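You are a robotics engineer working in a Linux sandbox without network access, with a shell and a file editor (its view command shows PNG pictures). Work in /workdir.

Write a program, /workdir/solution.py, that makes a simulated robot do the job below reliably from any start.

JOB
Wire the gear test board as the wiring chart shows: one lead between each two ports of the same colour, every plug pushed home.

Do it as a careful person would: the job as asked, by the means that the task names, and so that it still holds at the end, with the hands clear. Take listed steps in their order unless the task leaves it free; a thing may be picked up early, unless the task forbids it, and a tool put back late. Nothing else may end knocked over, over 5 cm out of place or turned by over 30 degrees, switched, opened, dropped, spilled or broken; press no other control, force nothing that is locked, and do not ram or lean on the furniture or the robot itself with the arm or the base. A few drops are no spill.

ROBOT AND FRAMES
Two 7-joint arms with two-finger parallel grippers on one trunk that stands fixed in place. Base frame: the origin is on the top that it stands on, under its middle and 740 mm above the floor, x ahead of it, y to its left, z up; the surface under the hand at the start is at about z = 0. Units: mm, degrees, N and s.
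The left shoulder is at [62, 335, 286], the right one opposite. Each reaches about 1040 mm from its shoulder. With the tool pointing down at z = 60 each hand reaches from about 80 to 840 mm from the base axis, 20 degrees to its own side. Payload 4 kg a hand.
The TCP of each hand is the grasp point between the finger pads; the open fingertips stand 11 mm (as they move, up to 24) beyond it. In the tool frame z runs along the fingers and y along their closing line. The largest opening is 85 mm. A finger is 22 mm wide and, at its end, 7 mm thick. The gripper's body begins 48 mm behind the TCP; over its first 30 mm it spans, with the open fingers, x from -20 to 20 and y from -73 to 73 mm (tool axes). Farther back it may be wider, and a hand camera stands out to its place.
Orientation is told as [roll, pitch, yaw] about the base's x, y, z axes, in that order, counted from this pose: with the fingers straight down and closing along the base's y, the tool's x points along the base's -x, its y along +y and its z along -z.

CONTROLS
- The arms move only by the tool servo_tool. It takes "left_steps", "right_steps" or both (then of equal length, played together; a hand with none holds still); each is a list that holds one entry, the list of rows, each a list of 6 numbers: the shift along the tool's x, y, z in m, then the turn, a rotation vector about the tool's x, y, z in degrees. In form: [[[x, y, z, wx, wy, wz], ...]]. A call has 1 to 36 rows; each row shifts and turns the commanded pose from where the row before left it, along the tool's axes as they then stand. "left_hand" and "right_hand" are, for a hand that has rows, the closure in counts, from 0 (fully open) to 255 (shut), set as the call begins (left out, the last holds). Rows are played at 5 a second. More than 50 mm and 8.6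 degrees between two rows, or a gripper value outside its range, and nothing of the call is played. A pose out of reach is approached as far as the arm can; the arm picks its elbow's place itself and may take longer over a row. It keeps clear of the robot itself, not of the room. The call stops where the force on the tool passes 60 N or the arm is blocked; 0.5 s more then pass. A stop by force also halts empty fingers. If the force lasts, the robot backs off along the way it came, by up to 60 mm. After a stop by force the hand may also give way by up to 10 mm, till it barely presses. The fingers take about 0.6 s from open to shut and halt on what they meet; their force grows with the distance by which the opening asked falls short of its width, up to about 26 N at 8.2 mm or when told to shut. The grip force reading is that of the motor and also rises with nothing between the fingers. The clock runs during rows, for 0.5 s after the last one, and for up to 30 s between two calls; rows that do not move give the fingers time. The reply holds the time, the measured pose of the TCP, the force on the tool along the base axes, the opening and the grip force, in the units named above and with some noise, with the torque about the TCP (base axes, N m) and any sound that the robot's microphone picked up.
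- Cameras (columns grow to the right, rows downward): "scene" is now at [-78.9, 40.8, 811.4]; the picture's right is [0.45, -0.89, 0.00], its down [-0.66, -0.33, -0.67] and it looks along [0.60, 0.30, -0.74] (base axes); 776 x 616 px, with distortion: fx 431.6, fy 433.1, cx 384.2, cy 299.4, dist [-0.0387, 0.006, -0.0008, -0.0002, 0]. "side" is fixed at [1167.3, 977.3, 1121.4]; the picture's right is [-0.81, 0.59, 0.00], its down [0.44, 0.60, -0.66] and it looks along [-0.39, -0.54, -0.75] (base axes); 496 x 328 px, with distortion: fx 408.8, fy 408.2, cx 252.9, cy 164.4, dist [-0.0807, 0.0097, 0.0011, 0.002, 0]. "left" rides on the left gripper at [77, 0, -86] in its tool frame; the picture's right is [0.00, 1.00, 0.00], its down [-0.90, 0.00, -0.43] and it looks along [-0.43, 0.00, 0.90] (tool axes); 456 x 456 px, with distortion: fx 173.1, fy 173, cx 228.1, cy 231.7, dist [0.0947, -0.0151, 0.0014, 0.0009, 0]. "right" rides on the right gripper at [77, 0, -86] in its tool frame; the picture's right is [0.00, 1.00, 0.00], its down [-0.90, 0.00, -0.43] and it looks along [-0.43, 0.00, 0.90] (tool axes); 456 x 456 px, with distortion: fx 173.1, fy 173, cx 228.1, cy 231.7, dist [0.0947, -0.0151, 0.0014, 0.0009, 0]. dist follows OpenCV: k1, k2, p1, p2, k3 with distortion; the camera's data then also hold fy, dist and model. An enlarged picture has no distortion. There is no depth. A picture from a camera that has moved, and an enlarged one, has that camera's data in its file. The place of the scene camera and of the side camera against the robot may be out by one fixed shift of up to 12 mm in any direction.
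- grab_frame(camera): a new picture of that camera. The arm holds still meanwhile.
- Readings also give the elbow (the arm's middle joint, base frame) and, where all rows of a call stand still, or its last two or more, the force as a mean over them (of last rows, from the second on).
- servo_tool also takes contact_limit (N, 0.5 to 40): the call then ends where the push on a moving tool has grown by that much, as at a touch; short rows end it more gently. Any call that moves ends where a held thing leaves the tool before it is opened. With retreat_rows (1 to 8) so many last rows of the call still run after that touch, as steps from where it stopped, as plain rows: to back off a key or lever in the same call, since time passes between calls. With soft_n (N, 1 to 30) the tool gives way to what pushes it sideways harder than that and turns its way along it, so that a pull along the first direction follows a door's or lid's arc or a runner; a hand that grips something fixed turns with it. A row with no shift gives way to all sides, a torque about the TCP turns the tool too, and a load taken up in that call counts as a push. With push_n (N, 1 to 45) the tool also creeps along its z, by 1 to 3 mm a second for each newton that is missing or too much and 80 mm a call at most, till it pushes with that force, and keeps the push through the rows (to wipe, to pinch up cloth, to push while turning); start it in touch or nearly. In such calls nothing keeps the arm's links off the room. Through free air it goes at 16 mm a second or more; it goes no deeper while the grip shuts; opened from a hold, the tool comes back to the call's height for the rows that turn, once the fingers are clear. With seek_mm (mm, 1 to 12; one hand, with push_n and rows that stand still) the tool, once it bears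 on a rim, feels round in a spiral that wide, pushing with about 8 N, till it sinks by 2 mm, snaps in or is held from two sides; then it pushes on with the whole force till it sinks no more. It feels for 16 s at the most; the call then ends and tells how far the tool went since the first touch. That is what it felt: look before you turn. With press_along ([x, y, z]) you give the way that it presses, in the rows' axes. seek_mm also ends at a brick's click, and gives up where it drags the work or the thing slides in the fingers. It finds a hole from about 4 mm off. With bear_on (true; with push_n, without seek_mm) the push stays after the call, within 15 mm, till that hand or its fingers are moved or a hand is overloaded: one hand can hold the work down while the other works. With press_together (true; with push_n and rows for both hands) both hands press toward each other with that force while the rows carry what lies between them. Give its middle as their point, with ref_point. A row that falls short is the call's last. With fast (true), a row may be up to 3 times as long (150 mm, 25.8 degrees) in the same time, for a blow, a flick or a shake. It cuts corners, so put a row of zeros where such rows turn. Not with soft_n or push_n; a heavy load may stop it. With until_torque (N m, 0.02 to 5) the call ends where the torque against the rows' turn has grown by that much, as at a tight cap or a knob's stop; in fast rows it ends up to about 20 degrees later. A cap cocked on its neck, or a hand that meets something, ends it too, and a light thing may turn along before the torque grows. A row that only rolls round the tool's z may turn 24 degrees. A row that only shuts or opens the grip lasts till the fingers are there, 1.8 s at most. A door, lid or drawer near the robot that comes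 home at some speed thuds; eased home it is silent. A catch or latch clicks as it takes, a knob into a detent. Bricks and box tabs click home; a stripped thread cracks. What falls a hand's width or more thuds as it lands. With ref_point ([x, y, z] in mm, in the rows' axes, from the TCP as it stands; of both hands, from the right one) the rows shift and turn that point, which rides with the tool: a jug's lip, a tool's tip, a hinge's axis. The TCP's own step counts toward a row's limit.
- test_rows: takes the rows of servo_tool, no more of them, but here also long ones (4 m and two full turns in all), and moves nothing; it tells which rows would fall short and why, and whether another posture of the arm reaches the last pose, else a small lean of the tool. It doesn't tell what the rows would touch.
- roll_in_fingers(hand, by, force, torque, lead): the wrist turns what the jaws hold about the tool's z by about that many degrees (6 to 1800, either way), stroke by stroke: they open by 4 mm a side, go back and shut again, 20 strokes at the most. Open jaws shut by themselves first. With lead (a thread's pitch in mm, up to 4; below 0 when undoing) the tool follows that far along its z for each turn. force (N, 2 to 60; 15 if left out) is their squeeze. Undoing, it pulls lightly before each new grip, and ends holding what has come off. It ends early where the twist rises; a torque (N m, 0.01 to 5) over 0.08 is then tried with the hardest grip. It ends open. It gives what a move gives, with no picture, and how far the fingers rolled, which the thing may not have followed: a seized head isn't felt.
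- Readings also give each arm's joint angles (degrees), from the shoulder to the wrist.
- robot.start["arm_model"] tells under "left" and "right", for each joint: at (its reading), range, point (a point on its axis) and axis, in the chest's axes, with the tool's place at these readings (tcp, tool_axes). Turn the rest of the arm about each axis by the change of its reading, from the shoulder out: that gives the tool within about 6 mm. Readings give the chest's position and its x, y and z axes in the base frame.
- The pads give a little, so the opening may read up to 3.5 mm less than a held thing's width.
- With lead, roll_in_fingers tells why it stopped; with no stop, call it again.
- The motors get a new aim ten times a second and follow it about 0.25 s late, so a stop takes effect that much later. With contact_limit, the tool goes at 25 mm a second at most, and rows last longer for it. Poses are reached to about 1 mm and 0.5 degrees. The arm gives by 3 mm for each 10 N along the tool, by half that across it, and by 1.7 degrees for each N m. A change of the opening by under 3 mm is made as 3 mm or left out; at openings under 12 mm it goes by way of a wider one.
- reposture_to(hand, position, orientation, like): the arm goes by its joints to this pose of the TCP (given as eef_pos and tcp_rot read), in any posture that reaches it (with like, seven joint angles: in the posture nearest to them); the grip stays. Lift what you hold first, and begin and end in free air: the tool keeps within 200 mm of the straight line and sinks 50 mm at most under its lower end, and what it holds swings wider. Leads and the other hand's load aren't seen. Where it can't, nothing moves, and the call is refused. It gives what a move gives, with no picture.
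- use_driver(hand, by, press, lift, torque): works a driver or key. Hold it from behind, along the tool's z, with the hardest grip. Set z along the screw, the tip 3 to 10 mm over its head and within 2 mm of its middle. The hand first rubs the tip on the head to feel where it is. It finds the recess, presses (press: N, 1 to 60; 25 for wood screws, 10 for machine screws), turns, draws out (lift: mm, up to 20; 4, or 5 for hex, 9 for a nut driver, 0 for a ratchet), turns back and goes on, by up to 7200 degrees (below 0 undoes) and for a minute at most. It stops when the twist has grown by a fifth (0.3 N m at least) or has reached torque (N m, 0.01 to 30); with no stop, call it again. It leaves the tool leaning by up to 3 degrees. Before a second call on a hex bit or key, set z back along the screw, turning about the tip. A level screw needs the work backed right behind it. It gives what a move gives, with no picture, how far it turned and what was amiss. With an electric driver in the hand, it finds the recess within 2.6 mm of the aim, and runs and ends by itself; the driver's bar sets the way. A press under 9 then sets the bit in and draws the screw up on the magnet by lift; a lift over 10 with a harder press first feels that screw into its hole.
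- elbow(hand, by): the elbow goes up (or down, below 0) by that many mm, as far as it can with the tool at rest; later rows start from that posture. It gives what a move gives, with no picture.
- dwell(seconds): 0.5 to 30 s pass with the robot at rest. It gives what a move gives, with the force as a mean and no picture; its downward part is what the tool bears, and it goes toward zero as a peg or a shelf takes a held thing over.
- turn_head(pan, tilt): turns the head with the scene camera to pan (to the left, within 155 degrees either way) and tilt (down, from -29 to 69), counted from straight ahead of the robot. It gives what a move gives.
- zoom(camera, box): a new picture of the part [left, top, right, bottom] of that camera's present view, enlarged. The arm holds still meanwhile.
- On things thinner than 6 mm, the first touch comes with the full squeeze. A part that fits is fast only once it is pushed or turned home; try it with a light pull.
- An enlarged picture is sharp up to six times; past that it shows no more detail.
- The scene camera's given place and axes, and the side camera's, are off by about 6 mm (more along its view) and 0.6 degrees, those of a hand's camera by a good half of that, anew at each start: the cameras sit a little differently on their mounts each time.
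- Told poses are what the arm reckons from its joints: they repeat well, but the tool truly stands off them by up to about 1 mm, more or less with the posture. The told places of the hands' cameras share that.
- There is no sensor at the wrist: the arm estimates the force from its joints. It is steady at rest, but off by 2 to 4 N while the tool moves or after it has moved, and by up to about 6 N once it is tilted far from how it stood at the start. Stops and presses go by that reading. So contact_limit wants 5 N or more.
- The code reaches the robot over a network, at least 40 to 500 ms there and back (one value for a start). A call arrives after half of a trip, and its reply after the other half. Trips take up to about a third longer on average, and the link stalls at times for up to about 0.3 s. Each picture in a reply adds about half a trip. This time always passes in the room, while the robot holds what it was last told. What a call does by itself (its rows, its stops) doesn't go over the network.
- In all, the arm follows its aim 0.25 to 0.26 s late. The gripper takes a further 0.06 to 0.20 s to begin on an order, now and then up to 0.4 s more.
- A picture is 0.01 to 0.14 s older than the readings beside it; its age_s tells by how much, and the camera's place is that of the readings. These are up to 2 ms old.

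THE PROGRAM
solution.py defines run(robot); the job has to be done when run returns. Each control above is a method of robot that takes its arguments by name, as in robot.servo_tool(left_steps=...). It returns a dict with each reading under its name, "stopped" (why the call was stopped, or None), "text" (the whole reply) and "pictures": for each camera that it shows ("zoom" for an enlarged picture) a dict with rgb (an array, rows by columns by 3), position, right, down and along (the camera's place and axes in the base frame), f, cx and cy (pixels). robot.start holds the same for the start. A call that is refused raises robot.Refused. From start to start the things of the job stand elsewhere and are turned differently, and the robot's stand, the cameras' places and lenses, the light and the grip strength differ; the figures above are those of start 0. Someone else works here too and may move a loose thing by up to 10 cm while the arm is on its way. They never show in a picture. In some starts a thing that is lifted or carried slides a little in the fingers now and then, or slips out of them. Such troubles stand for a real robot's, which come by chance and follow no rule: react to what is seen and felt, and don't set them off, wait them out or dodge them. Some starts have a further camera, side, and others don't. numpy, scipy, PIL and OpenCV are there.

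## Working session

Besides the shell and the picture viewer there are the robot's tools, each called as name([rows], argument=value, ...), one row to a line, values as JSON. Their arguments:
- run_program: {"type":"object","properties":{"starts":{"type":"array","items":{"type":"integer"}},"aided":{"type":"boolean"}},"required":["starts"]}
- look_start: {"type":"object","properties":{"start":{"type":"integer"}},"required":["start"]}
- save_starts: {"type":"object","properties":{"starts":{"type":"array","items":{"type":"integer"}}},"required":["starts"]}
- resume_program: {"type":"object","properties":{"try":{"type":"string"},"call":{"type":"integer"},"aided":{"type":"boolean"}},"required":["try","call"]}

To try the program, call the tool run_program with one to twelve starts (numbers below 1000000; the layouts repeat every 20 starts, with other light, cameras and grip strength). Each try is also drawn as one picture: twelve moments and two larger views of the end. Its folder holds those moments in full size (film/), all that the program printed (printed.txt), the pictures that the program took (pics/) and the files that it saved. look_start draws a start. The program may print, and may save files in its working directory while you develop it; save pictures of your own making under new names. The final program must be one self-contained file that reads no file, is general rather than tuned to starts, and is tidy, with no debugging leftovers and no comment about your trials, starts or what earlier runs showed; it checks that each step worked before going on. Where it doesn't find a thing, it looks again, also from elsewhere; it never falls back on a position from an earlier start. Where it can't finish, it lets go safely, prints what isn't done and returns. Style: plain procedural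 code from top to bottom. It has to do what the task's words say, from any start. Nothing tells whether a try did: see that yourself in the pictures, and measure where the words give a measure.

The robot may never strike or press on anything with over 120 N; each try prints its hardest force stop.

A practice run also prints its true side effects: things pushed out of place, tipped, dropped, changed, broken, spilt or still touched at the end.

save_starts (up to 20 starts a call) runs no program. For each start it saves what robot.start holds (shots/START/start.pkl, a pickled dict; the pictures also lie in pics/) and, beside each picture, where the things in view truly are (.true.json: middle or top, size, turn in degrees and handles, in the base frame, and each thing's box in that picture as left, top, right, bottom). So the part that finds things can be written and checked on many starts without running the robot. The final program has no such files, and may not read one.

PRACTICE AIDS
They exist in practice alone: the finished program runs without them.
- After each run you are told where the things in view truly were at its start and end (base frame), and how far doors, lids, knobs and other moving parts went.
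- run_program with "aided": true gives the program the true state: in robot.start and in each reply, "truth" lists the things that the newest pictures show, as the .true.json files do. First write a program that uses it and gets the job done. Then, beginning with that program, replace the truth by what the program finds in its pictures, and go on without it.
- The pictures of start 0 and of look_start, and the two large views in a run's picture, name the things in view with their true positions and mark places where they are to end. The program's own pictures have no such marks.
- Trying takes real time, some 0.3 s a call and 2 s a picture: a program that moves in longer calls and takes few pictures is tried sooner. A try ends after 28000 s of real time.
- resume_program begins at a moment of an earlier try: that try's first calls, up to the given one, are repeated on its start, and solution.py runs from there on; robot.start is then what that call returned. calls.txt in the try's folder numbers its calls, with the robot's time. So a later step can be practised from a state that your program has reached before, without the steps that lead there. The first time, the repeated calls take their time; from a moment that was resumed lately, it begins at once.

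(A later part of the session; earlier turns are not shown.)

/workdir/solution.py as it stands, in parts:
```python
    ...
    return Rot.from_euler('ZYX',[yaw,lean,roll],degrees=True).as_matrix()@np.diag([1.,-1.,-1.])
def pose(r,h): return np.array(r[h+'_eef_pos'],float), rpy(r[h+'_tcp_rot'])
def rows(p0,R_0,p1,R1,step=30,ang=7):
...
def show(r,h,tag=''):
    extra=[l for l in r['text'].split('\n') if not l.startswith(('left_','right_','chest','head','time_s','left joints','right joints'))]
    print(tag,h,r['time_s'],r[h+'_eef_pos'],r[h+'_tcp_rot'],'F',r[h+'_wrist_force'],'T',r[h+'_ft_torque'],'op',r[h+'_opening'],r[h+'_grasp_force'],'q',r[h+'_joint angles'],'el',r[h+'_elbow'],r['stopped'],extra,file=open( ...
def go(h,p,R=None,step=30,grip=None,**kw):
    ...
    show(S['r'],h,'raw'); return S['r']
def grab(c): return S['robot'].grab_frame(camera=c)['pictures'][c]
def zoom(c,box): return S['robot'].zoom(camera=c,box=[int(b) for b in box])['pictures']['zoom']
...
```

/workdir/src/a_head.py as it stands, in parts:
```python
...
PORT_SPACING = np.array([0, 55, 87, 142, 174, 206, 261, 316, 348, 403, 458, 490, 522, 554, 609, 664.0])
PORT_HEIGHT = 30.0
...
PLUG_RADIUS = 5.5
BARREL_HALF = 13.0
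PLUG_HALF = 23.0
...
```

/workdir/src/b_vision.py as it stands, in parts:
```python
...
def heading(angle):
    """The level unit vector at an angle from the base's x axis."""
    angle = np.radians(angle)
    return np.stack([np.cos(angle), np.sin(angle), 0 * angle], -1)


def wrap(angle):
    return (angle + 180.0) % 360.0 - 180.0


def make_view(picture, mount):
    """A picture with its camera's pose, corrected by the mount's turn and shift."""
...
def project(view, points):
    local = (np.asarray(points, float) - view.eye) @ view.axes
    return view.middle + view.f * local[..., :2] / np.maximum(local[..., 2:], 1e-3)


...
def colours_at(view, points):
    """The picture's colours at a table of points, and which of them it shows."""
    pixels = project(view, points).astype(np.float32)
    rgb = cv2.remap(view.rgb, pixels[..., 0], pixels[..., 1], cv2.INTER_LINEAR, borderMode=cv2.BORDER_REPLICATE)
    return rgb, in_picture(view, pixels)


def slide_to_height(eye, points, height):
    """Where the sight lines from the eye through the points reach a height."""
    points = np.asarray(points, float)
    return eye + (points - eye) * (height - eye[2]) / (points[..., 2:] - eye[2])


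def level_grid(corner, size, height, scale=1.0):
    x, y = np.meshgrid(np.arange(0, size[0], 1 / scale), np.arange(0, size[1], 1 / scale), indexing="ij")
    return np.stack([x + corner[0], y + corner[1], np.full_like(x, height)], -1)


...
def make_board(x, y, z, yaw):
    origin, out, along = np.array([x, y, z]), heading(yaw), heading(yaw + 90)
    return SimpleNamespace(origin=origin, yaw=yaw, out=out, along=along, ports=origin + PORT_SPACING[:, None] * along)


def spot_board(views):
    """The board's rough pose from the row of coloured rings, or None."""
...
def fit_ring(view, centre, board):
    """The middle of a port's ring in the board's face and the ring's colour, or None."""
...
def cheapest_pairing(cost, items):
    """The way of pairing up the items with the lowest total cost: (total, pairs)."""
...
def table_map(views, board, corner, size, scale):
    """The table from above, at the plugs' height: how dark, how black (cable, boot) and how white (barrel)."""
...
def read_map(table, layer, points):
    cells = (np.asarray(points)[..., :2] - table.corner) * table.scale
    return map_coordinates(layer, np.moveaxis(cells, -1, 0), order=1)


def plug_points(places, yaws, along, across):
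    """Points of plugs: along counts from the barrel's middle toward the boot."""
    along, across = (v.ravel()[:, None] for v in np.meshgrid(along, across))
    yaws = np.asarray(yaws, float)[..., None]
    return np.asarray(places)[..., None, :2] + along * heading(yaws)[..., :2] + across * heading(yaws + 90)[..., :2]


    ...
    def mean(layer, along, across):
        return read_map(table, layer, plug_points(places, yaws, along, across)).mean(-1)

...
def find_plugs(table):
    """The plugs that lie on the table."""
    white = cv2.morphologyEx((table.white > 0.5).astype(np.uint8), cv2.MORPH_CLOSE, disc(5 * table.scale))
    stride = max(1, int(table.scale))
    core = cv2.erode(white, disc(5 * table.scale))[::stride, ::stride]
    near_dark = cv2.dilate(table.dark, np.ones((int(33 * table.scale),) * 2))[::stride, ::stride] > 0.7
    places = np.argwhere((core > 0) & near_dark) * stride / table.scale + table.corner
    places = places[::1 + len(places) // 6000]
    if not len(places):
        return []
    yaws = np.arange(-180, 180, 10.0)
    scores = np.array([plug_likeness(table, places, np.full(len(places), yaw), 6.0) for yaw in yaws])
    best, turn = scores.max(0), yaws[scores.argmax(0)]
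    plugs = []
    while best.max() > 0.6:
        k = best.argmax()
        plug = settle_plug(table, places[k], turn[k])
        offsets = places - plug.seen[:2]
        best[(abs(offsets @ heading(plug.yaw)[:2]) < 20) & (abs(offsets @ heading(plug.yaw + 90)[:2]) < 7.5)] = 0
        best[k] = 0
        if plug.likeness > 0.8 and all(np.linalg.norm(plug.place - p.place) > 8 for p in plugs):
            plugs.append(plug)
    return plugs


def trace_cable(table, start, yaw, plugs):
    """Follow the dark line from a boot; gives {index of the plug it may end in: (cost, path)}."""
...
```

View /workdir/v/m.png

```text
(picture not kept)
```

```bash
cd /workdir && ls src && cat src/a_head.py && sed -n 1,400p src/b_vision.py | grep -n "^def "
```

```text
a_head.py
b_vision.py
"""Wire the gear test board: one lead between each two ports of the same colour.

Lengths are in mm, angles in degrees, places in the robot's base frame.
"""
import itertools
from types import SimpleNamespace

import cv2
import numpy as np
from scipy.ndimage import map_coordinates
from scipy.optimize import least_squares, minimize
from scipy.spatial.transform import Rotation

# The board: its ports stand in one row on an upright face that looks away from the robot.
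PORT_SPACING = np.array([0, 55, 87, 142, 174, 206, 261, 316, 348, 403, 458, 490, 522, 554, 609, 664.0])
PORT_HEIGHT = 30.0
RING_RADIUS = 10.6

# A lead: pin, white barrel and black boot at either end of a black cable.
PLUG_RADIUS = 5.5
BARREL_HALF = 13.0
PLUG_HALF = 23.0
CABLE_RADIUS = 1.5
CABLE_LENGTH = 290.0

FINGER_SLOPE = 0.08  # the fingertips reach into a hand camera's picture up to this far below its middle

UP = np.array([0.0, 0.0, 1.0])
5:def heading(angle):
11:def wrap(angle):
15:def make_view(picture, mount):
25:def project(view, points):
30:def in_picture(view, pixels, margin=1.0):
34:def colours_at(view, points):
41:def slide_to_height(eye, points, height):
47:def level_grid(corner, size, height, scale=1.0):
52:def disc(diameter):
58:def make_board(x, y, z, yaw):
63:def spot_board(views):
84:def fit_ring(view, centre, board):
114:def cheapest_pairing(cost, items):
135:def table_map(views, board, corner, size, scale):
162:def read_map(table, layer, points):
167:def plug_points(places, yaws, along, across):
174:def plug_likeness(table, places, yaws, step=4.0):
187:def settle_plug(table, place, yaw):
199:def find_plugs(table):
224:def trace_cable(table, start, yaw, plugs):
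```

```bash
cd /workdir && python - <<'E'
s=open('src/a_head.py').read()
s=s[:s.index("FINGER_SLOPE")]+'''# The robot.
HANDS = ("left", "right")
SHOULDER = {"left": np.array([62.0, 335.0, 286.0]), "right": np.array([62.0, -335.0, 286.0])}
UPPER_ARM, FOREARM, WRIST_TO_TCP = 421.0, 314.4, 309.5
JOINT_STIFFNESS = np.array([3750.0] * 4 + [237.0] * 3)  # N m per radian
FINGERTIP = 23.8  # how far the nearly shut fingers reach beyond the TCP
FINGER_HALF, FINGER_THICKNESS = 11.0, 7.0
FINGER_SLOPE = 0.06  # the fingertips stay more than this far below the middle of a hand camera's picture
CAMERA_PLACE = np.array([77.0, 0.0, -86.0])
CAMERA_AXES = np.array([[0.0, 1.0, 0.0], [-0.903, 0.0, -0.43], [-0.43, 0.0, 0.903]]).T
# The hand's outline, as the corners of cross-sections (tool z, half width in x, in y) and of its camera.
HAND_OUTLINE = np.array(
    [(i * x, j * y, z) for i in (-1, 1) for j in (-1, 1) for z, x, y in
     ((22, 11, 20), (-10, 12, 38), (-48, 20, 66), (-78, 28, 66), (-120, 36, 40), (-170, 42, 42), (-220, 65, 65))]
    + [CAMERA_PLACE + corner for corner in itertools.product((-25, 25), repeat=3)])

LOOK_HEIGHT = 120.0  # of the TCP, for a close look and for moves with the hand empty
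CARRY_HEIGHT = 75.0

UP = np.array([0.0, 0.0, 1.0])
'''
open('src/a_head.py','w').write(s)
s=open('src/b_vision.py').read()
s=s.replace("plug.likeness > 0.8","plug.likeness > 0.92")
open('src/b_vision.py','w').write(s)
E
cat > src/c_motion.py <<'E'


# ---------------------------------------------------------------- moving the arms

def tool_axes(yaw, lean=0.0):
    """Fingers down with the camera toward yaw; a lean above 0 tips the wrist toward the camera's side."""
    return Rotation.from_euler("ZYX", [yaw, lean, 0], degrees=True).as_matrix() * [1, -1, -1]


def tool_angles(axes):
    return Rotation.from_matrix(axes * [1, -1, -1]).as_euler("ZYX", degrees=True)


def measured_pose(job, hand):
    turn = Rotation.from_euler("xyz", job.reading[hand + "_tcp_rot"], degrees=True)
    return np.array(job.reading[hand + "_eef_pos"], float), turn.as_matrix() * [-1, 1, -1]


def rows_through(pose, waypoints):
    """Servo rows from a pose through waypoints (place, axes, mm per row)."""
    place, axes = pose
    rows = []
    for goal, goal_axes, step in waypoints:
        angles, goal_angles = tool_angles(axes), tool_angles(goal_axes)
        count = int(np.ceil(max(np.linalg.norm(goal - place) / step, abs(goal_angles - angles).sum() / 8, 1)))
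        for next_place, next_angles in zip(np.linspace(place, goal, count + 1)[1:],
                                           np.linspace(angles, goal_angles, count + 1)[1:]):
            next_axes = Rotation.from_euler("ZYX", next_angles, degrees=True).as_matrix() * [1, -1, -1]
            turn = Rotation.from_matrix(axes.T @ next_axes).as_rotvec(degrees=True)
            rows.append([float(v) for v in (*(next_place - place) @ axes / 1000, *turn)])
            place, axes = next_place, next_axes
    return rows


def grip_counts(opening):
    return int(np.clip(round(190 - (opening - 21.6) / 0.37), 0, 255)) if opening > 0 else 255


def move(job, hand, waypoints, opening=None, loaded=False, **options):
    """Move a hand through waypoints; tells whether it went all the way without a stop."""
    rows = rows_through(job.aim[hand], waypoints)
    if opening is not None:
        options[hand + "_hand"] = grip_counts(opening)
    for first in range(0, len(rows), 36):
        job.reading = job.robot.servo_tool(**{hand + "_steps": [rows[first:first + 36]]}, **options)
        log_move(job, hand, waypoints[-1][0], len(rows))  #DBG
        if job.reading["stopped"]:
            job.aim[hand] = measured_pose(job, hand)
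            return False
    (goal, goal_axes, _), (place, axes) = waypoints[-1], measured_pose(job, hand)
    miss = np.linalg.norm(place - goal)
    turn = Rotation.from_matrix(goal_axes.T @ axes).as_rotvec()
    # Rows count from the commanded pose; in free air the readings are let in to keep it from drifting.
    share = 0.0 if loaded else 1.0 if miss > 2.5 else 0.4
    job.aim[hand] = goal + share * (place - goal), goal_axes @ Rotation.from_rotvec(share * turn).as_matrix()
    return loaded or miss < 8


def set_fingers(job, hand, opening):
    return move(job, hand, [(*job.aim[hand], 1)] * 3, opening=opening, loaded=True)


def lift(job, hand, height, step=25, **options):
    place, axes = job.aim[hand]
    return place[2] > height - 1 or move(job, hand, [(np.append(place[:2], height), axes, step)], **options)


def board_point(job, out, along, height):
    """The point so far in front of the board's face, so far along it from its first port, and so high."""
    return np.append((job.board.origin + out * job.board.out + along * job.board.along)[:2], height)


def board_coordinates(job, points):
    offsets = np.asarray(points) - job.board.origin
    return offsets @ job.board.out, offsets @ job.board.along


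def arm_margin(job, hand, place, axes):
    """How many mm the arm has to spare at a pose: of its reach, and between its upper arm and the chart."""
    reach = place - WRIST_TO_TCP * axes[:, 2] - SHOULDER[hand]
    distance, level = np.linalg.norm(reach), np.linalg.norm(reach[:2])
    if distance > UPPER_ARM + FOREARM or abs(wrap(tool_angles(axes)[0] - np.degrees(np.arctan2(reach[1], reach[0])))) > 150:
        return -100.0
    rise = np.arctan2(reach[2], level) + np.arccos((UPPER_ARM ** 2 + distance ** 2 - FOREARM ** 2) / (2 * UPPER_ARM * distance))
    upper_arm = np.append(np.cos(rise) * reach[:2] / level, np.sin(rise))
    chart_edge = np.linspace(board_point(job, -245, 60, 333), board_point(job, -245, 620, 333), 40) - SHOULDER[hand]
    gaps = chart_edge - np.clip(chart_edge @ upper_arm, 0, UPPER_ARM)[:, None] * upper_arm
    return min(716 - distance, np.linalg.norm(gaps, axis=1).min() - 60)


def hand_is_clear(job, place, axes):
    """Whether the hand at a pose keeps off the board, the gear parts on it, the chart and the next bench."""
    points = place + HAND_OUTLINE @ axes.T
    out, along = board_coordinates(job, points)
    on_board = (along > -45) & (along < 730)
    tops = np.max([60 * (on_board & (out < 4)), 115 * (on_board & (out < -4)),
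                   190 * (on_board & (out < -22) & (along > 600)),
                   (on_board & (out < -90)) * (75 - 1.76 * (out + 90)), 300 * (along > 830)], axis=0)
    return not ((tops > 0) & (points[:, 2] < tops)).any()


def make_way(job, hand):
    """Take the other hand aside, so that this one can work in front of the board."""
    other = HANDS[hand == "left"]
    if job.working == other:
        lift(job, other, LOOK_HEIGHT + 40)
        aside = board_point(job, 50, 640, 340) if other == "left" else board_point(job, 30, -260, 340)
        move(job, other, [(aside, tool_axes(0), 45)])
    job.working = hand


def go_to(job, hand, place, axes, opening=None):
    """Bring the empty hand to a pose in the free air in front of the board."""
    make_way(job, hand)
    lift(job, hand, LOOK_HEIGHT)
    return move(job, hand, [(place, axes, 40)], opening=opening)


def arm_give(job, hand, point, force):
    """The shift (mm) and turn (radians) by which the aim has to lead for the hand to push so at a point."""
    model = job.robot.start["arm_model"][hand]
    frame, shift = np.array(job.reading["chest axes"], float).T, np.array(job.reading["chest position"], float)
    tcp = measured_pose(job, hand)[0]
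    give = np.zeros((2, 3))
    for pivot, axis, start, angle, stiffness in zip(model["point"], model["axis"], model["at"],
                                                    job.reading[hand + "_joint angles"], JOINT_STIFFNESS):
        pivot, axis = frame @ pivot + shift, frame @ axis
        twist = np.cross(axis, point - pivot) @ force / 1000 / stiffness
        give += twist * np.array([np.cross(axis, tcp - pivot), axis])
        turn = Rotation.from_rotvec(axis * (angle - start), degrees=True).as_matrix()
        frame, shift = turn @ frame, turn @ (shift - pivot) + pivot
    return give


def take_view(job, hand, box):
    picture = job.robot.zoom(camera=hand, box=[int(v) for v in box])["pictures"]["zoom"]
    job.shots += 1  #DBG
    return make_view(picture, job.mount[hand])


def view_of(job, hand, point, half):
    """An enlarged picture round a point, half so many of the camera's pixels wide."""
    place, axes = measured_pose(job, hand)
    local = ((point - place) @ axes - CAMERA_PLACE) @ CAMERA_AXES
    camera = job.robot.start["pictures"][hand]
    pixel = np.array([camera["cx"], camera["cy"]]) + camera["f"] * local[:2] / local[2]
    pixel = np.clip(np.rint(pixel), half, np.array(camera["rgb"].shape[1::-1]) - half)
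    return take_view(job, hand, [*(pixel - half), *(pixel + half)])


# ---------------------------------------------------------------- getting ready

def raise_arms(job):
    """Both hands go up and to their own sides, with the cameras outward and the elbows on top."""
    for hand in HANDS:
        place, axes = measured_pose(job, hand)
        climb = np.array([0, 0, 440 - place[2]]) @ axes / 1000
        job.reading = job.robot.servo_tool(**{hand + "_steps": [[[*map(float, climb / 8), 0, 0, 0]] * 8]})
    for hand, place in (("right", [470, -350, 440]), ("left", [520, 335, 440])):
        job.reading = job.robot.reposture_to(hand=hand, position=place, orientation=[0, 0, 180], like=[0, 25, 0, 60, 0, 95, 0])
        job.aim[hand] = measured_pose(job, hand)


def find_board(job):
    for place in ([630, 260, 300], [680, 335, 250], [560, 150, 330], [540, 450, 350]):
        move(job, "left", [(np.array(place, float), tool_axes(0), 40)])
        job.board = spot_board([take_view(job, "left", [left, 90, left + 240, 330]) for left in (0, 216)])
        if job.board:
            return True
    return False


def calibrate(job, hand):
    """Fit the hand camera's mount and the board's pose to the port rings, seen from several sides."""
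    stations = {"left": ((110, 590, 150, 0), (75, 520, 130, -40), (75, 470, 130, 40), (125, 330, 220, 0), (70, 215, 115, 0)),
                "right": ((75, -45, 130, -40), (105, 35, 150, 0), (60, 140, 125, 40), (60, 110, 115, 0))}[hand]
    sightings = []
    for out, along, height, yaw in stations:
        place, axes = board_point(job, out, along, height), tool_axes(job.board.yaw + yaw)
        if arm_margin(job, hand, place, axes) < 0 or not go_to(job, hand, place, axes, opening=90):
            continue
        view = view_of(job, hand, board_point(job, 0, along - out * np.tan(np.radians(yaw)), PORT_HEIGHT), 100)
        for port, centre in enumerate(job.board.ports):
            ring = fit_ring(view, centre, job.board)
            if ring:
                sightings.append((view, port, project(view, ring[0])))
    if len(sightings) < 6:
        return False

    def errors(guess):
        board = make_board(*guess[6:])
        views = {id(view): make_view(view.picture, guess[:6]) for view, _, _ in sightings}
        misses = [(project(views[id(view)], board.ports[port]) - pixel) / view.f
                  * np.linalg.norm(board.ports[port] - view.eye) / 0.3 for view, port, pixel in sightings]
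        return np.concatenate([np.ravel(misses), guess[:3] / 0.5, guess[3:6] / 4, [(guess[8] - PORT_HEIGHT) / 0.3]])

    fit = least_squares(errors, [*job.mount[hand], *job.board.origin, job.board.yaw], loss="soft_l1")
    job.mount[hand], job.board_for[hand] = fit.x[:6], make_board(*fit.x[6:])
    if hand == "left":
        job.board = job.board_for[hand]
    log("calib", hand, len(sightings), [p for _, p, _ in sightings], fit.x.round(2), "rms %.2f" % (0.3 * np.sqrt(np.mean(fit.fun[:-7] ** 2))))  #DBG
    return np.median(abs(fit.fun)) < 2
E
cat > src/d_survey.py <<'E'


# ---------------------------------------------------------------- surveying and planning

def overview(job):
    """Pictures of the ports and all the leads from one point high above; it differs after a poor survey."""
    out, along, height = ((100, 320, 345), (95, 240, 325), (95, 400, 345))[job.poor_surveys % 3]
    go_to(job, "left", board_point(job, out, along, height), tool_axes(job.board.yaw, -8), opening=90)
    return [take_view(job, "left", [left, 72, left + 184, 256]) for left in (0, 136, 272)]


def clearest_view(views, point):
    return min(views, key=lambda view: abs(project(view, point)[0] - view.rgb.shape[1] / 2))


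def pair_ports(job, views):
    """The pairs of ports whose rings have the same colour."""
    across = np.array([-8.5, -7.5, -6.5, 6.5, 7.5, 8.5])[None, :, None] * job.board.along
    tints = []
    for centre in job.board.ports:
        colour = np.log(np.median(colours_at(clearest_view(views, centre), centre + across)[0][0], 0) + 25)
        tints.append(colour - colour.mean())
    cost = np.linalg.norm(np.array(tints)[:, None] - tints, axis=-1)
    pairs = sorted(tuple(sorted(pair)) for pair in cheapest_pairing(cost, range(len(tints)))[1])
    log("pairs", pairs, [round(cost[p], 2) for p in pairs], "next", np.sort(cost, 1)[:, 2].min().round(2))  #DBG
    return pairs


def standing_out(view, board, port):
    """How far a plug in a port stands out beyond its seat, or None where the port is empty."""
    depths = np.arange(12, 48, 0.25)
    across = np.array([-1.5, 0, 1.5])[:, None, None] * board.along
    rgb, shown = colours_at(view, board.ports[port] + across + depths[:, None] * board.out)
    red, blue = rgb.mean(0)[:, 0], rgb.mean(0)[:, 2]
    edge = 28 + int(np.argmax([blue[k - 10:k].mean() - blue[k:k + 10].mean() for k in range(28, len(depths) - 28)]))
    barrel, boot = np.median(blue[edge - 28:edge - 4]), np.median(red[edge + 6:edge + 28])
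    if not shown.all() or barrel < 2 * boot or barrel < 0.66 * np.median(red[edge - 28:edge - 4]):
        return None
    # The boot hides the barrel's end up to its own upper edge.
    end = slide_to_height(view.eye, board.ports[port] + depths[edge] * board.out, board.origin[2] + 3.8)
    return (end - board.origin) @ board.out - 2 * BARREL_HALF


def same_plug(one, other, distance=6, turn=15):
    return np.linalg.norm(one.place - other.place) < distance and abs(wrap(one.yaw - other.yaw)) < turn


def survey(job, views):
    """The loose leads as pairs of plugs, and the loose ends of half-wired leads as {port they go to: plug}."""
    table = job.table = table_map(views, job.board, board_point(job, -20, -180, 0), (400, 960), 1.0)
    plugs = [plug for plug in find_plugs(table) if board_coordinates(job, plug.place)[0] < 310]
    anchors = [port for port in job.seated if job.partner[port] not in job.seated]
    if len(plugs) + len(job.seated) != len(job.partner):
        job.poor_surveys += 1
    traces = [trace_cable(table, plug.place + PLUG_HALF * heading(plug.yaw), plug.yaw, plugs) for plug in plugs]
    traces += [trace_cable(table, job.board.ports[port] + (BARREL_HALF + PLUG_HALF) * job.board.out, job.board.yaw, plugs)
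               for port in anchors]
    # One more item stands in for an end that is not seen.
    count = len(traces) + len(traces) % 2
    cost = np.full((count, count), 40.0)
    for i, ends in enumerate(traces):
        for j, (value, _) in ends.items():
            back = traces[j].get(i, (40.0,))[0] if i < len(plugs) else value
            cost[i, j] = cost[j, i] = min((min(value, 40) + min(back, 40)) / 2, min(value, back) + 4)
    for (i, one), (j, other) in itertools.permutations(enumerate(plugs), 2):
        gap = other.place - one.place
        if abs(wrap(one.yaw - other.yaw)) < 8 and abs(gap @ heading(one.yaw)) < 6 and 32 < np.linalg.norm(gap) < 44:
            cost[i, j] -= 4
        if any(same_plug(one, a) and same_plug(other, b) for lead in job.leads for a, b in (lead, lead[::-1])):
            cost[i, j] -= 4
    leads, tails = [], {}
    for i, j in (sorted(pair) for pair in cheapest_pairing(cost, range(count))[1]):
        if j < len(plugs) and cost[i, j] < 38:
            plugs[i].cable = traces[i][j][1] if j in traces[i] else traces[j][i][1][::-1] if i in traces[j] else None
            plugs[j].cable = None if plugs[i].cable is None else plugs[i].cable[::-1]
            leads.append((plugs[i], plugs[j]))
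        elif i < len(plugs) <= j < len(traces) and cost[i, j] < 38:
            plugs[i].cable = traces[j][i][1][::-1]
            tails[job.partner[anchors[j - len(plugs)]]] = plugs[i]
    log_survey(job, views, table, plugs, anchors, cost, leads, tails)  #DBG
    job.leads, job.plugs = leads, plugs
    return leads, tails


def loop_line(job, pair):
    """Roughly where the cable of a wired pair of ports will run, seen from above."""
    first, last = PORT_SPACING[list(pair)]
    turn = np.linspace(0, np.pi, 40)
    out = 36 + (140 - 0.2 * (last - first)) * np.sin(turn) ** 0.8
    along = (first + last) / 2 - (last - first) / 2 * np.sign(np.cos(turn)) * abs(np.cos(turn)) ** 0.6
    return job.board.origin + out[:, None] * job.board.out + along[:, None] * job.board.along


def crowding(plug, line, room):
    """From 0 to 1, how close a line of points comes to a plug's barrel."""
    if line is None:
        return 0.0
    offsets = line[:, :2] - plug.place[:2]
    gaps = np.hypot(np.maximum(abs(offsets @ heading(plug.yaw)[:2] - 3) - 12, 0), offsets @ heading(plug.yaw + 90)[:2])
    return float(np.clip((room - gaps.min()) / (0.6 * room), 0, 1))


def plug_line(plug):
    return plug.place + np.linspace(-PLUG_HALF, PLUG_HALF, 9)[:, None] * heading(plug.yaw)


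def plan_next(job, leads):
    """The lead and pair of ports to wire next, in an order that drags little and keeps loose plugs uncovered."""
    pairs = [pair for pair in job.pairs if not set(pair) & job.seated]
    loops = [loop_line(job, pair) for pair in pairs]
    own = np.zeros((len(leads), len(pairs)))
    covers = np.zeros((len(pairs), len(leads)))
    blocks = np.zeros((len(leads), len(leads)))
    for i, lead in enumerate(leads):
        middle = np.mean([board_coordinates(job, plug.place)[1] for plug in lead])
        for k, pair in enumerate(pairs):
            own[i, k] = ((middle - PORT_SPACING[list(pair)].mean()) / 70) ** 2
            covers[k, i] = 4 * sum(crowding(plug, loops[k], 32) for plug in lead)
        for j, other in enumerate(leads):
            if j != i:
                blocks[i, j] = sum(3 * crowding(plug, other[0].cable, 16)
                                   + 3 * sum(crowding(plug, plug_line(near), 24) for near in other) for plug in lead)
    setbacks = [3 * sum(same_plug(plug, failed, 15, 30) for plug in lead for failed in job.setbacks) for lead in leads]
    known = {}

    def cheapest(left, open_pairs):
        if not left or not open_pairs:
            return 0.0, None, None
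        if (left, open_pairs) not in known:
            options = []
            covered = covers[:, left].sum(1)
            for i in left:
                blocked = blocks[i, left].sum() + setbacks[i] * (len(left) == len(leads))
                rest = tuple(j for j in left if j != i)
                for k in open_pairs:
                    later = cheapest(rest, tuple(m for m in open_pairs if m != k))[0]
                    options.append((own[i, k] + covered[k] - covers[k, i] + blocked + 0.98 * later, i, k))
            known[left, open_pairs] = min(options)
        return known[left, open_pairs]

    total, i, k = cheapest(tuple(range(len(leads))), tuple(range(len(pairs))))
    log("plan total %.1f own %.1f" % (total, own[i, k]), "pair", pairs[k])  #DBG
    return leads[i], pairs[k]


def first_plug(job, lead, pair):
    """Which plug of a lead goes first, and to which port of the pair, so that its cable does not cover the other."""
    ends = sorted(lead, key=lambda plug: board_coordinates(job, plug.place)[1])
    options = []
    for plug, mate, port, side in ((ends[0], ends[1], pair[0], -1), (ends[1], ends[0], pair[1], 1)):
        away = side * (PORT_SPACING[port] - board_coordinates(job, mate.place)[1])
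        failures = sum(same_plug(plug, failed, 15, 30) for failed in job.setbacks)
        options.append((max(35 - away, 0) + 0.2 * max(away - 100, 0) + 60 * failures, port, plug))
    return min(options, key=lambda option: option[:2])[:0:-1]
E
cat > src/e_handle.py <<'E'


# ---------------------------------------------------------------- taking a plug and putting it down

def grasp_pose(point, yaw, lean):
    """The pose at which the fingertips touch the table round a point."""
    axes = tool_axes(yaw, lean)
    tip = np.append(point[:2], FINGER_HALF * abs(np.sin(np.radians(lean))))
    return tip - FINGERTIP * axes[:, 2], axes


def can_take(job, hand, point, yaw, lean):
    place, axes = grasp_pose(point, yaw, lean)
    return hand_is_clear(job, place, axes) and all(
        arm_margin(job, hand, np.append(place[:2], height), axes) > 0 for height in (place[2], LOOK_HEIGHT))


def port_margin(job, hand, port):
    return arm_margin(job, hand, board_point(job, 50, PORT_SPACING[port], 50), tool_axes(job.board.yaw))


def choose_stance(job, point, yaw, port):
    """How a hand can stand over a part of a lead, or None; from a direct stance it can go on to the port."""
    options = []
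    for hand, flip, lean in itertools.product(HANDS, (0, 180), (0, -9, 9, -17, 17, -25, 25, -33, 33)):
        if can_take(job, hand, point + 6 * heading(yaw), wrap(yaw + flip), lean):
            spare = min(port_margin(job, hand, port), arm_margin(job, hand, *grasp_pose(point, wrap(yaw + flip), lean)))
            direct = flip == 0 and lean == 0 and spare > 0
            cost = 3 * (not direct) + flip / 180 + abs(lean) / 8 - np.clip(spare, 0, 40) / 40 + 0.3 * (hand == "right")
            options.append(SimpleNamespace(cost=cost, hand=hand, flip=flip, lean=lean, direct=direct))
    return min(options, key=lambda option: option.cost, default=None)


def close_look(job, stance, point, yaw):
    """A fine map of the table round a point, made from above it."""
    place, axes = grasp_pose(point, wrap(yaw + stance.flip), stance.lean)
    place = np.append(place[:2], LOOK_HEIGHT) + min(stance.lean, 0) * -1.0 * heading(yaw + stance.flip) * 0
    go_to(job, stance.hand, place, axes, opening=45)
    view = view_of(job, stance.hand, point, 55)
    return table_map([view], job.board, point - 60, (120, 120), 3.0)


def choose_grip(table, plug, others, stations):
    """Where along a plug, and opened how wide, the fingers meet the fewest cables and no other plug."""
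    def blackness(along, across):
        points = plug_points(plug.seen, plug.yaw, along, across)
        return np.clip((read_map(table, table.black, points) > 0.6).sum() / 12, 0, 1)

    bodies = np.array([plug_line(other)[1:, :2] for other in others]).reshape(-1, 2) - plug.place[:2]
    options = []
    for station, opening in itertools.product(stations, (21.5, 17.0, 27.0)):
        along = np.arange(station - FINGER_HALF - 1, station + FINGER_HALF + 1.1)
        inner, outer = opening / 2, opening / 2 + FINGER_THICKNESS
        room = np.hypot(np.maximum(abs(bodies @ heading(plug.yaw)[:2] - station) - FINGER_HALF, 0),
                        np.maximum(abs(abs(bodies @ heading(plug.yaw + 90)[:2]) - (outer - 1) / 2) - (outer + 1) / 2, 0))
        if room.size and room.min() < PLUG_RADIUS + 0.5:
            continue
        over = blackness(along[abs(along) < BARREL_HALF - 1.5], np.arange(-4, 4.1))
        between = max(blackness(along, side * np.arange(6.5, inner + 0.6)) for side in (-1, 1))
        under = max(blackness(along, side * np.arange(inner + 1, outer + 1.1)) for side in (-1, 1))
        cost = 10 * over + 3 * between + under + 0.08 * abs(station - 5) + 0.06 * abs(opening - 21.5)
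        options.append(SimpleNamespace(cost=cost, station=station, opening=opening, over=over, beside=max(between, under)))
    return min(options, key=lambda option: option.cost, default=None)


def touch_table(job, hand, place, axes, opening=None):
    """Go down onto a pose till the fingers touch; gives how far above it that was."""
    move(job, hand, [(np.append(place[:2], job.aim[hand][0][2]), axes, 20), (place + 18 * UP, axes, 22)], opening=opening)
    move(job, hand, [(place + 6 * UP, axes, 4), (place - 4 * UP, axes, 1.2)], contact_limit=5)
    return measured_pose(job, hand)[0][2] - place[2]


def let_go(job, hand):
    """Take the load off the fingers, open them and draw them up."""
    set_fingers(job, hand, 22)
    lift(job, hand, LOOK_HEIGHT, step=20)


def take(job, stance, plug, grip):
    """Grip a plug on the table; gives the place of its middle in the tool's frame, or None."""
    hand = stance.hand
    place, axes = grasp_pose(plug.place + grip.station * heading(plug.yaw), wrap(plug.yaw + stance.flip), stance.lean)
    touch = touch_table(job, hand, place, axes, grip.opening)
    if touch < 1.6 and not grip.beside and stance.lean == 0:
        job.table_height[hand] = touch
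    floor = touch if touch < 1.6 and not grip.beside else job.table_height[hand]
    if touch < floor + 4.2:
        # Cables beside the plug pass under the fingertips.
        height = max(touch + 0.3, floor + (3.2 if grip.beside and stance.lean == 0 else 1.1))
        move(job, hand, [(place + height * UP, axes, 5)])
        set_fingers(job, hand, 0)
        width = job.reading[hand + "_opening"]
        log("take", vars(grip), "touch %.1f floor %.1f width %.1f" % (touch, floor, width))  #DBG
        if 9.5 < width < 12.2 or (not stance.direct and 1 < width < 16):
            tcp, axes = measured_pose(job, hand)
            middle = (plug.place + floor * UP - tcp) @ axes
            return middle * [1, 0, 1]
    log("take failed, touch %.1f" % touch)  #DBG
    let_go(job, hand)
    return None


def carry(job, hand, place, axes):
    """Carry a held plug over the other leads to above a pose; gives up where its cable is caught."""
    here, here_axes = job.aim[hand]
    height = CARRY_HEIGHT * UP
    above, via = place * [1, 1, 0] + height, place * [1, 1, 0] + height
    via += max(50 - board_coordinates(job, place)[0], 0) * job.board.out
    return move(job, hand, [(here * [1, 1, 0] + height, here_axes, 12), (via, axes, 12), (above, axes, 12)], contact_limit=9)


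def free_spot(job, stance, plug, port):
    """A clear place near the port to lay a plug down, from which a hand can take it straight to the port."""
    table = job.table
    clutter = ((table.dark > 0.6) | (table.white > 0.6)).astype(np.uint8)
    own = plug_line(plug) if getattr(plug, "cable", None) is None else np.vstack([plug_line(plug), plug.cable[:25]])
    cv2.polylines(clutter, [np.rint((own[:, :2] - table.corner)[:, ::-1]).astype(np.int32)], False, 0, 15)
    room = cv2.distanceTransform(1 - clutter, cv2.DIST_L2, 3)
    turn = -plug.yaw if abs(wrap(plug.yaw + stance.flip) - plug.yaw) < 125 else np.clip(
        wrap(plug.yaw + stance.flip) - plug.yaw, -125, 125) - wrap(plug.yaw + stance.flip)
    yaw = plug.yaw + turn
    options = []
    for out, along in itertools.product(range(60, 150, 10), PORT_SPACING[port] + np.arange(-110, 111, 10)):
        spot = board_point(job, out, along, PLUG_RADIUS)
        cramped = max(30 - read_map(table, room, plug_points(spot, yaw, [-15, 0, 15], [0])).min(), 0)
        cost = (cramped / 6) ** 2 + abs(along - PORT_SPACING[port]) / 50 + np.linalg.norm(spot - plug.place) / 60
        if job.partner[port] in job.seated:
            cost += max(np.linalg.norm(spot - job.board.ports[job.partner[port]]) - 170, 0) / 5
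        options.append((cost, out, along))
    for _, out, along in sorted(options):
        spot = board_point(job, out, along, PLUG_RADIUS)
        if can_take(job, stance.hand, spot + 6 * heading(yaw), wrap(yaw + stance.flip), stance.lean) and any(
                can_take(job, hand, spot + 15 * heading(yaw), yaw, 0) and port_margin(job, hand, port) > 0 for hand in HANDS):
            return SimpleNamespace(place=spot, yaw=yaw, cable=None)
    return SimpleNamespace(place=plug.place, yaw=plug.yaw, cable=None)


def put_down(job, stance, plug, station, port):
    """Lay the held plug down on a free spot; gives where it should lie now."""
    spot = free_spot(job, stance, plug, port)
    place, axes = grasp_pose(spot.place + station * heading(spot.yaw), wrap(spot.yaw + stance.flip), stance.lean)
    if not carry(job, stance.hand, place, axes):
        tcp, axes = job.aim[stance.hand]
        place = np.append(tcp[:2], place[2])
    touch_table(job, stance.hand, place, axes)
    let_go(job, stance.hand)
    log("put down", spot.place.round(), round(spot.yaw))  #DBG
    return spot


# ---------------------------------------------------------------- plugging in

def held_plug(job, hand, middle):
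    """From a picture: how far the barrel's two ends are from where they should be in the hand."""
    tcp, axes = measured_pose(job, hand)
    centre, back = tcp + axes @ middle, axes[:, 0]
    view = view_of(job, hand, centre - 8 * back, 38)
    along = np.arange(-24, 24, 0.1)
    across = np.linspace(-1.2, 1.2, 7)[:, None, None] * axes[:, 1]
    ends = []
    for height, place, sign in ((3.8, BARREL_HALF, 1), (PLUG_RADIUS - 0.3, -BARREL_HALF, -1)):
        blue = colours_at(view, centre - height * axes[:, 2] + across + along[:, None] * back)[0].mean(0)[:, 2]
        fall = -sign * np.gradient(cv2.GaussianBlur(np.log(blue + 30)[None], (0, 0), 2.5)[0]) * (abs(along - place) < 7)
        ends.append((along[fall.argmax()] - place, round(float(fall.max()), 3)))
    log("held", job.shots, ends, middle.round(1))  #DBG
    return view, np.array([end for end, _ in ends])


def find_hole(view, board, port):
    """The middle of a port's hole, from its bright rim, or None."""
    angles = np.linspace(0, 2 * np.pi, 36, endpoint=False)
    unit = np.stack([np.cos(angles), np.sin(angles)], -1)
    face = np.array([board.along, UP])
    shifts = np.stack(np.meshgrid(*[np.arange(-2.5, 2.51, 0.1)] * 2), -1).reshape(-1, 1, 2)
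    inside, rim = (colours_at(view, board.ports[port] + (shifts + radius * unit) @ face)[0].min(-1) for radius in (2.85, 3.45))
    score = np.percentile(np.log((rim + 20) / (inside + 20)), 30, axis=1)
    log("hole", shifts[score.argmax(), 0].round(2), round(float(score.max()), 2))  #DBG
    return board.ports[port] + shifts[score.argmax(), 0] @ face if score.max() > 0.3 else None


def push_home(job, hand, home, axes, middle):
    """Push in small steps toward the pose at which the plug is home: "home", "jammed", "slipped" or "lost"."""
    out = job.board.out
    rest = np.array(job.reading[hand + "_wrist_force"]) @ out
    push, first_touch = 0.0, None
    for _ in range(30):
        depth = (measured_pose(job, hand)[0] - home) @ out
        shift, turn = arm_give(job, hand, home + depth * out + axes @ middle, -min(max(push, 0) + 5, 50) * out)
        aim = home + depth * out + shift, Rotation.from_rotvec(turn).as_matrix() @ axes
        if not move(job, hand, [(*aim, 10)], loaded=True):
            return "lost"
        push = np.array(job.reading[hand + "_wrist_force"]) @ out - rest
        depth = (measured_pose(job, hand)[0] - home) @ out
        job.trace.append((round(depth, 1), round(push)))  #DBG
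        if "snap" in job.reading["text"]:
            return "home"
        if first_touch is None and push > 3:
            first_touch = depth, push
        if first_touch and depth > 6.5 and push > first_touch[1] + 9 and first_touch[0] - depth < 0.06 * (push - first_touch[1]):
            return "jammed"
        if depth < -2.5 or push > 48:
            return "slipped"
    return "slipped"


def relax(job, hand, home, axes, back=0.0):
    """Take the push off the plug, and draw back along the port's axis."""
    depth = (measured_pose(job, hand)[0] - home) @ job.board.out
    move(job, hand, [(home + (depth + back) * job.board.out, axes, 5)], loaded=True)


def insert(job, hand, middle, port):
    """Take the held plug to a port and push it home: "home", "loose" (left in the port) or "held" (still in hand)."""
    board, axes = job.board_for[hand], tool_axes(job.board_for[hand].yaw)
    seat = np.append(board.ports[port, :2], PORT_HEIGHT + job.table_height[hand]) + BARREL_HALF * board.out
    home = seat - axes @ middle
    ready = home + 18 * board.out
    if not (carry(job, hand, ready, axes) and move(job, hand, [(ready, axes, 8), (ready, axes, 8)], contact_limit=9)):
        return "held"
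    view, ends = held_plug(job, hand, middle)
    hole = find_hole(view, board, port)
    if abs(ends[0] - ends[1]) > 1.5 or abs(ends.mean()) > 2:
        return "held"
    if hole is not None:
        home += (hole - board.ports[port]) @ board.along * board.along
    move(job, hand, [(home + 11.5 * board.out, axes, 4)])
    job.trace = []  #DBG
    outcome = push_home(job, hand, home, axes, middle)
    log("push", port, outcome, job.trace)  #DBG
    if outcome == "jammed":
        relax(job, hand, home, axes, back=12)
        return "held"
    relax(job, hand, home, axes)
    let_go(job, hand)
    return "home" if outcome == "home" else "loose"


def check_port(job, hand, port):
    """From close by: how far the plug in a port stands out beyond its seat, or None where there is none."""
    board = job.board_for[hand]
    go_to(job, hand, board_point(job, 35, PORT_SPACING[port], LOOK_HEIGHT), tool_axes(board.yaw), opening=45)
    gap = standing_out(view_of(job, hand, board.ports[port] + 20 * board.out, 45), board, port)
    log("check", port, job.shots, gap)  #DBG
    return gap


def wire(job, plug, port):
    """Bring a plug from the table into a port, laying it down in between where that is needed."""
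    tolerance = 7, 15
    for _ in range(4):
        stance = choose_stance(job, plug.place, plug.yaw, port)
        log("wire", port, plug.place.round(), round(plug.yaw), stance and vars(stance))  #DBG
        if stance is None:
            return False
        table = close_look(job, stance, plug.place, plug.yaw)
        near = find_plugs(table)
        seen = [other for other in near if same_plug(other, plug, *tolerance)]
        log_close(job, table, near, plug)  #DBG
        if len(seen) != 1:
            return False
        seen[0].cable, plug = plug.cable, seen[0]
        others = [other for other in near if other is not plug]
        grip = choose_grip(table, plug, others, (1, 3, 5, 7, 9, 11))
        if grip is None:
            return False
        middle = take(job, stance, plug, grip)
        if middle is None:
            return False
        if stance.direct:
            outcome = insert(job, stance.hand, middle, port)
            if outcome != "held":
                check_port(job, stance.hand, port)
                if outcome == "home":
                    job.seated.add(port)
                return outcome == "home"
        plug, tolerance = put_down(job, stance, plug, grip.station, port), (14, 35)
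    return False


# ---------------------------------------------------------------- the job

def run(robot):
    job = SimpleNamespace(robot=robot, reading=robot.start, aim={}, working="left", board=None, board_for={},
                          mount={hand: np.zeros(6) for hand in HANDS}, table_height={hand: 0.0 for hand in HANDS},
                          seated=set(), leads=[], setbacks=[], poor_surveys=0)
    job.shots = 0  #DBG
    raise_arms(job)
    if not (find_board(job) and all(calibrate(job, hand) for hand in HANDS)):
        print("The board was not found; nothing is wired.")
        return
    views = overview(job)
    job.pairs = pair_ports(job, views)
    job.partner = {port: mate for pair in job.pairs for port, mate in (pair, pair[::-1])}
    for _ in range(24):
        leads, tails = survey(job, views)
        if tails:
            port, plug = min(tails.items(), key=lambda item: item[0])
        elif leads:
            plug, port = first_plug(job, *plan_next(job, leads))
        else:
            break
        if not wire(job, plug, port):
            job.setbacks.append(plug)
        views = overview(job)
    print("seated", len(job.seated), "setbacks", len(job.setbacks), "t", job.reading["time_s"])
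E
cat > src/z_debug.py <<'E'


def log(*a):
    print(*a, file=open("log.txt", "a"))


def log_move(job, hand, goal, n):
    r = job.reading
    extra = [l for l in r['text'].split('\n') if not l.startswith(('left_', 'right_', 'chest', 'head', 'time_s', 'left joints', 'right joints'))]
    print("   ", hand[0], r['time_s'], n, "goal", np.round(goal, 1).tolist(), r[hand + '_eef_pos'], r[hand + '_tcp_rot'], 'F', r[hand + '_wrist_force'], 'op', r[hand + '_opening'],
          'q', r[hand + '_joint angles'], 'el', r[hand + '_elbow'], r['stopped'], extra, file=open("log.txt", "a"))


def log_survey(job, views, table, plugs, anchors, cost, leads, tails):
    job.nsurvey = getattr(job, "nsurvey", 0) + 1
    grid = level_grid(table.corner, table.dark.shape, PLUG_RADIUS)
    im = np.zeros(table.dark.shape + (3,), np.uint8)
    for v in (views[0], views[2], views[1]):
        rgb, ok = colours_at(v, grid)
        im[ok] = rgb[ok]
    px = lambda P: tuple(int(v) for v in ((P[:2] - table.corner)[::-1]))
    for i, p in enumerate(plugs):
        cv2.putText(im, str(i), px(p.seen - 28 * heading(p.yaw)), 0, .4, (0, 0, 255))
    for p, col in [(l[0], (0, 255, 0)) for l in leads] + [(t, (255, 0, 255)) for t in tails.values()]:
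        if p.cable is not None:
            cv2.polylines(im, [np.array([px(q) for q in slide_to_height(table.eye, p.cable, PLUG_RADIUS)])], False, col, 1)
    cv2.imwrite("s%02d.jpg" % job.nsurvey, im[:, :, ::-1])
    idx = {id(p): i for i, p in enumerate(plugs)}
    log("SURVEY", job.nsurvey, "shot", job.shots, "t", job.reading["time_s"], "plugs", len(plugs), "seated", len(job.seated), "minlike", round(min([p.likeness for p in plugs], default=9), 2),
        "leads", [(idx[id(a)], idx[id(b)], round(cost[idx[id(a)], idx[id(b)]])) for a, b in leads],
        "tails", [(k, idx[id(p)], np.sort(cost[len(plugs) + anchors.index(job.partner[k])])[:2].round().tolist()) for k, p in tails.items()],
        "gaps", [(p, None if g is None else round(float(g), 1)) for p in range(16) for g in [standing_out(clearest_view(views, job.board.ports[p]), job.board, p)] if g is not None or p in job.seated])


def log_close(job, table, near, plug):
    log("close", job.shots, [((p.place - plug.place)[:2].round(1).tolist(), round(wrap(p.yaw - plug.yaw)), round(p.likeness, 2)) for p in near])
    cv2.imwrite("c%03d.jpg" % job.shots, (np.stack([table.black, table.dark, table.white], -1) * 255).astype(np.uint8))
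E
cat > build.py <<'E'
import sys,glob,re
final='final' in sys.argv
t=''.join(open(f).read() for f in sorted(glob.glob('src/[a-y]_*.py')))
if final: t=''.join(l for l in t.splitlines(True) if '#DBG' not in l)
else: t+=open('src/z_debug.py').read()
open('solution.py','w').write(t)
compile(t,'solution.py','exec'); print(len(t.splitlines()),'lines')
E
python build.py
```

```text
1001 lines
```

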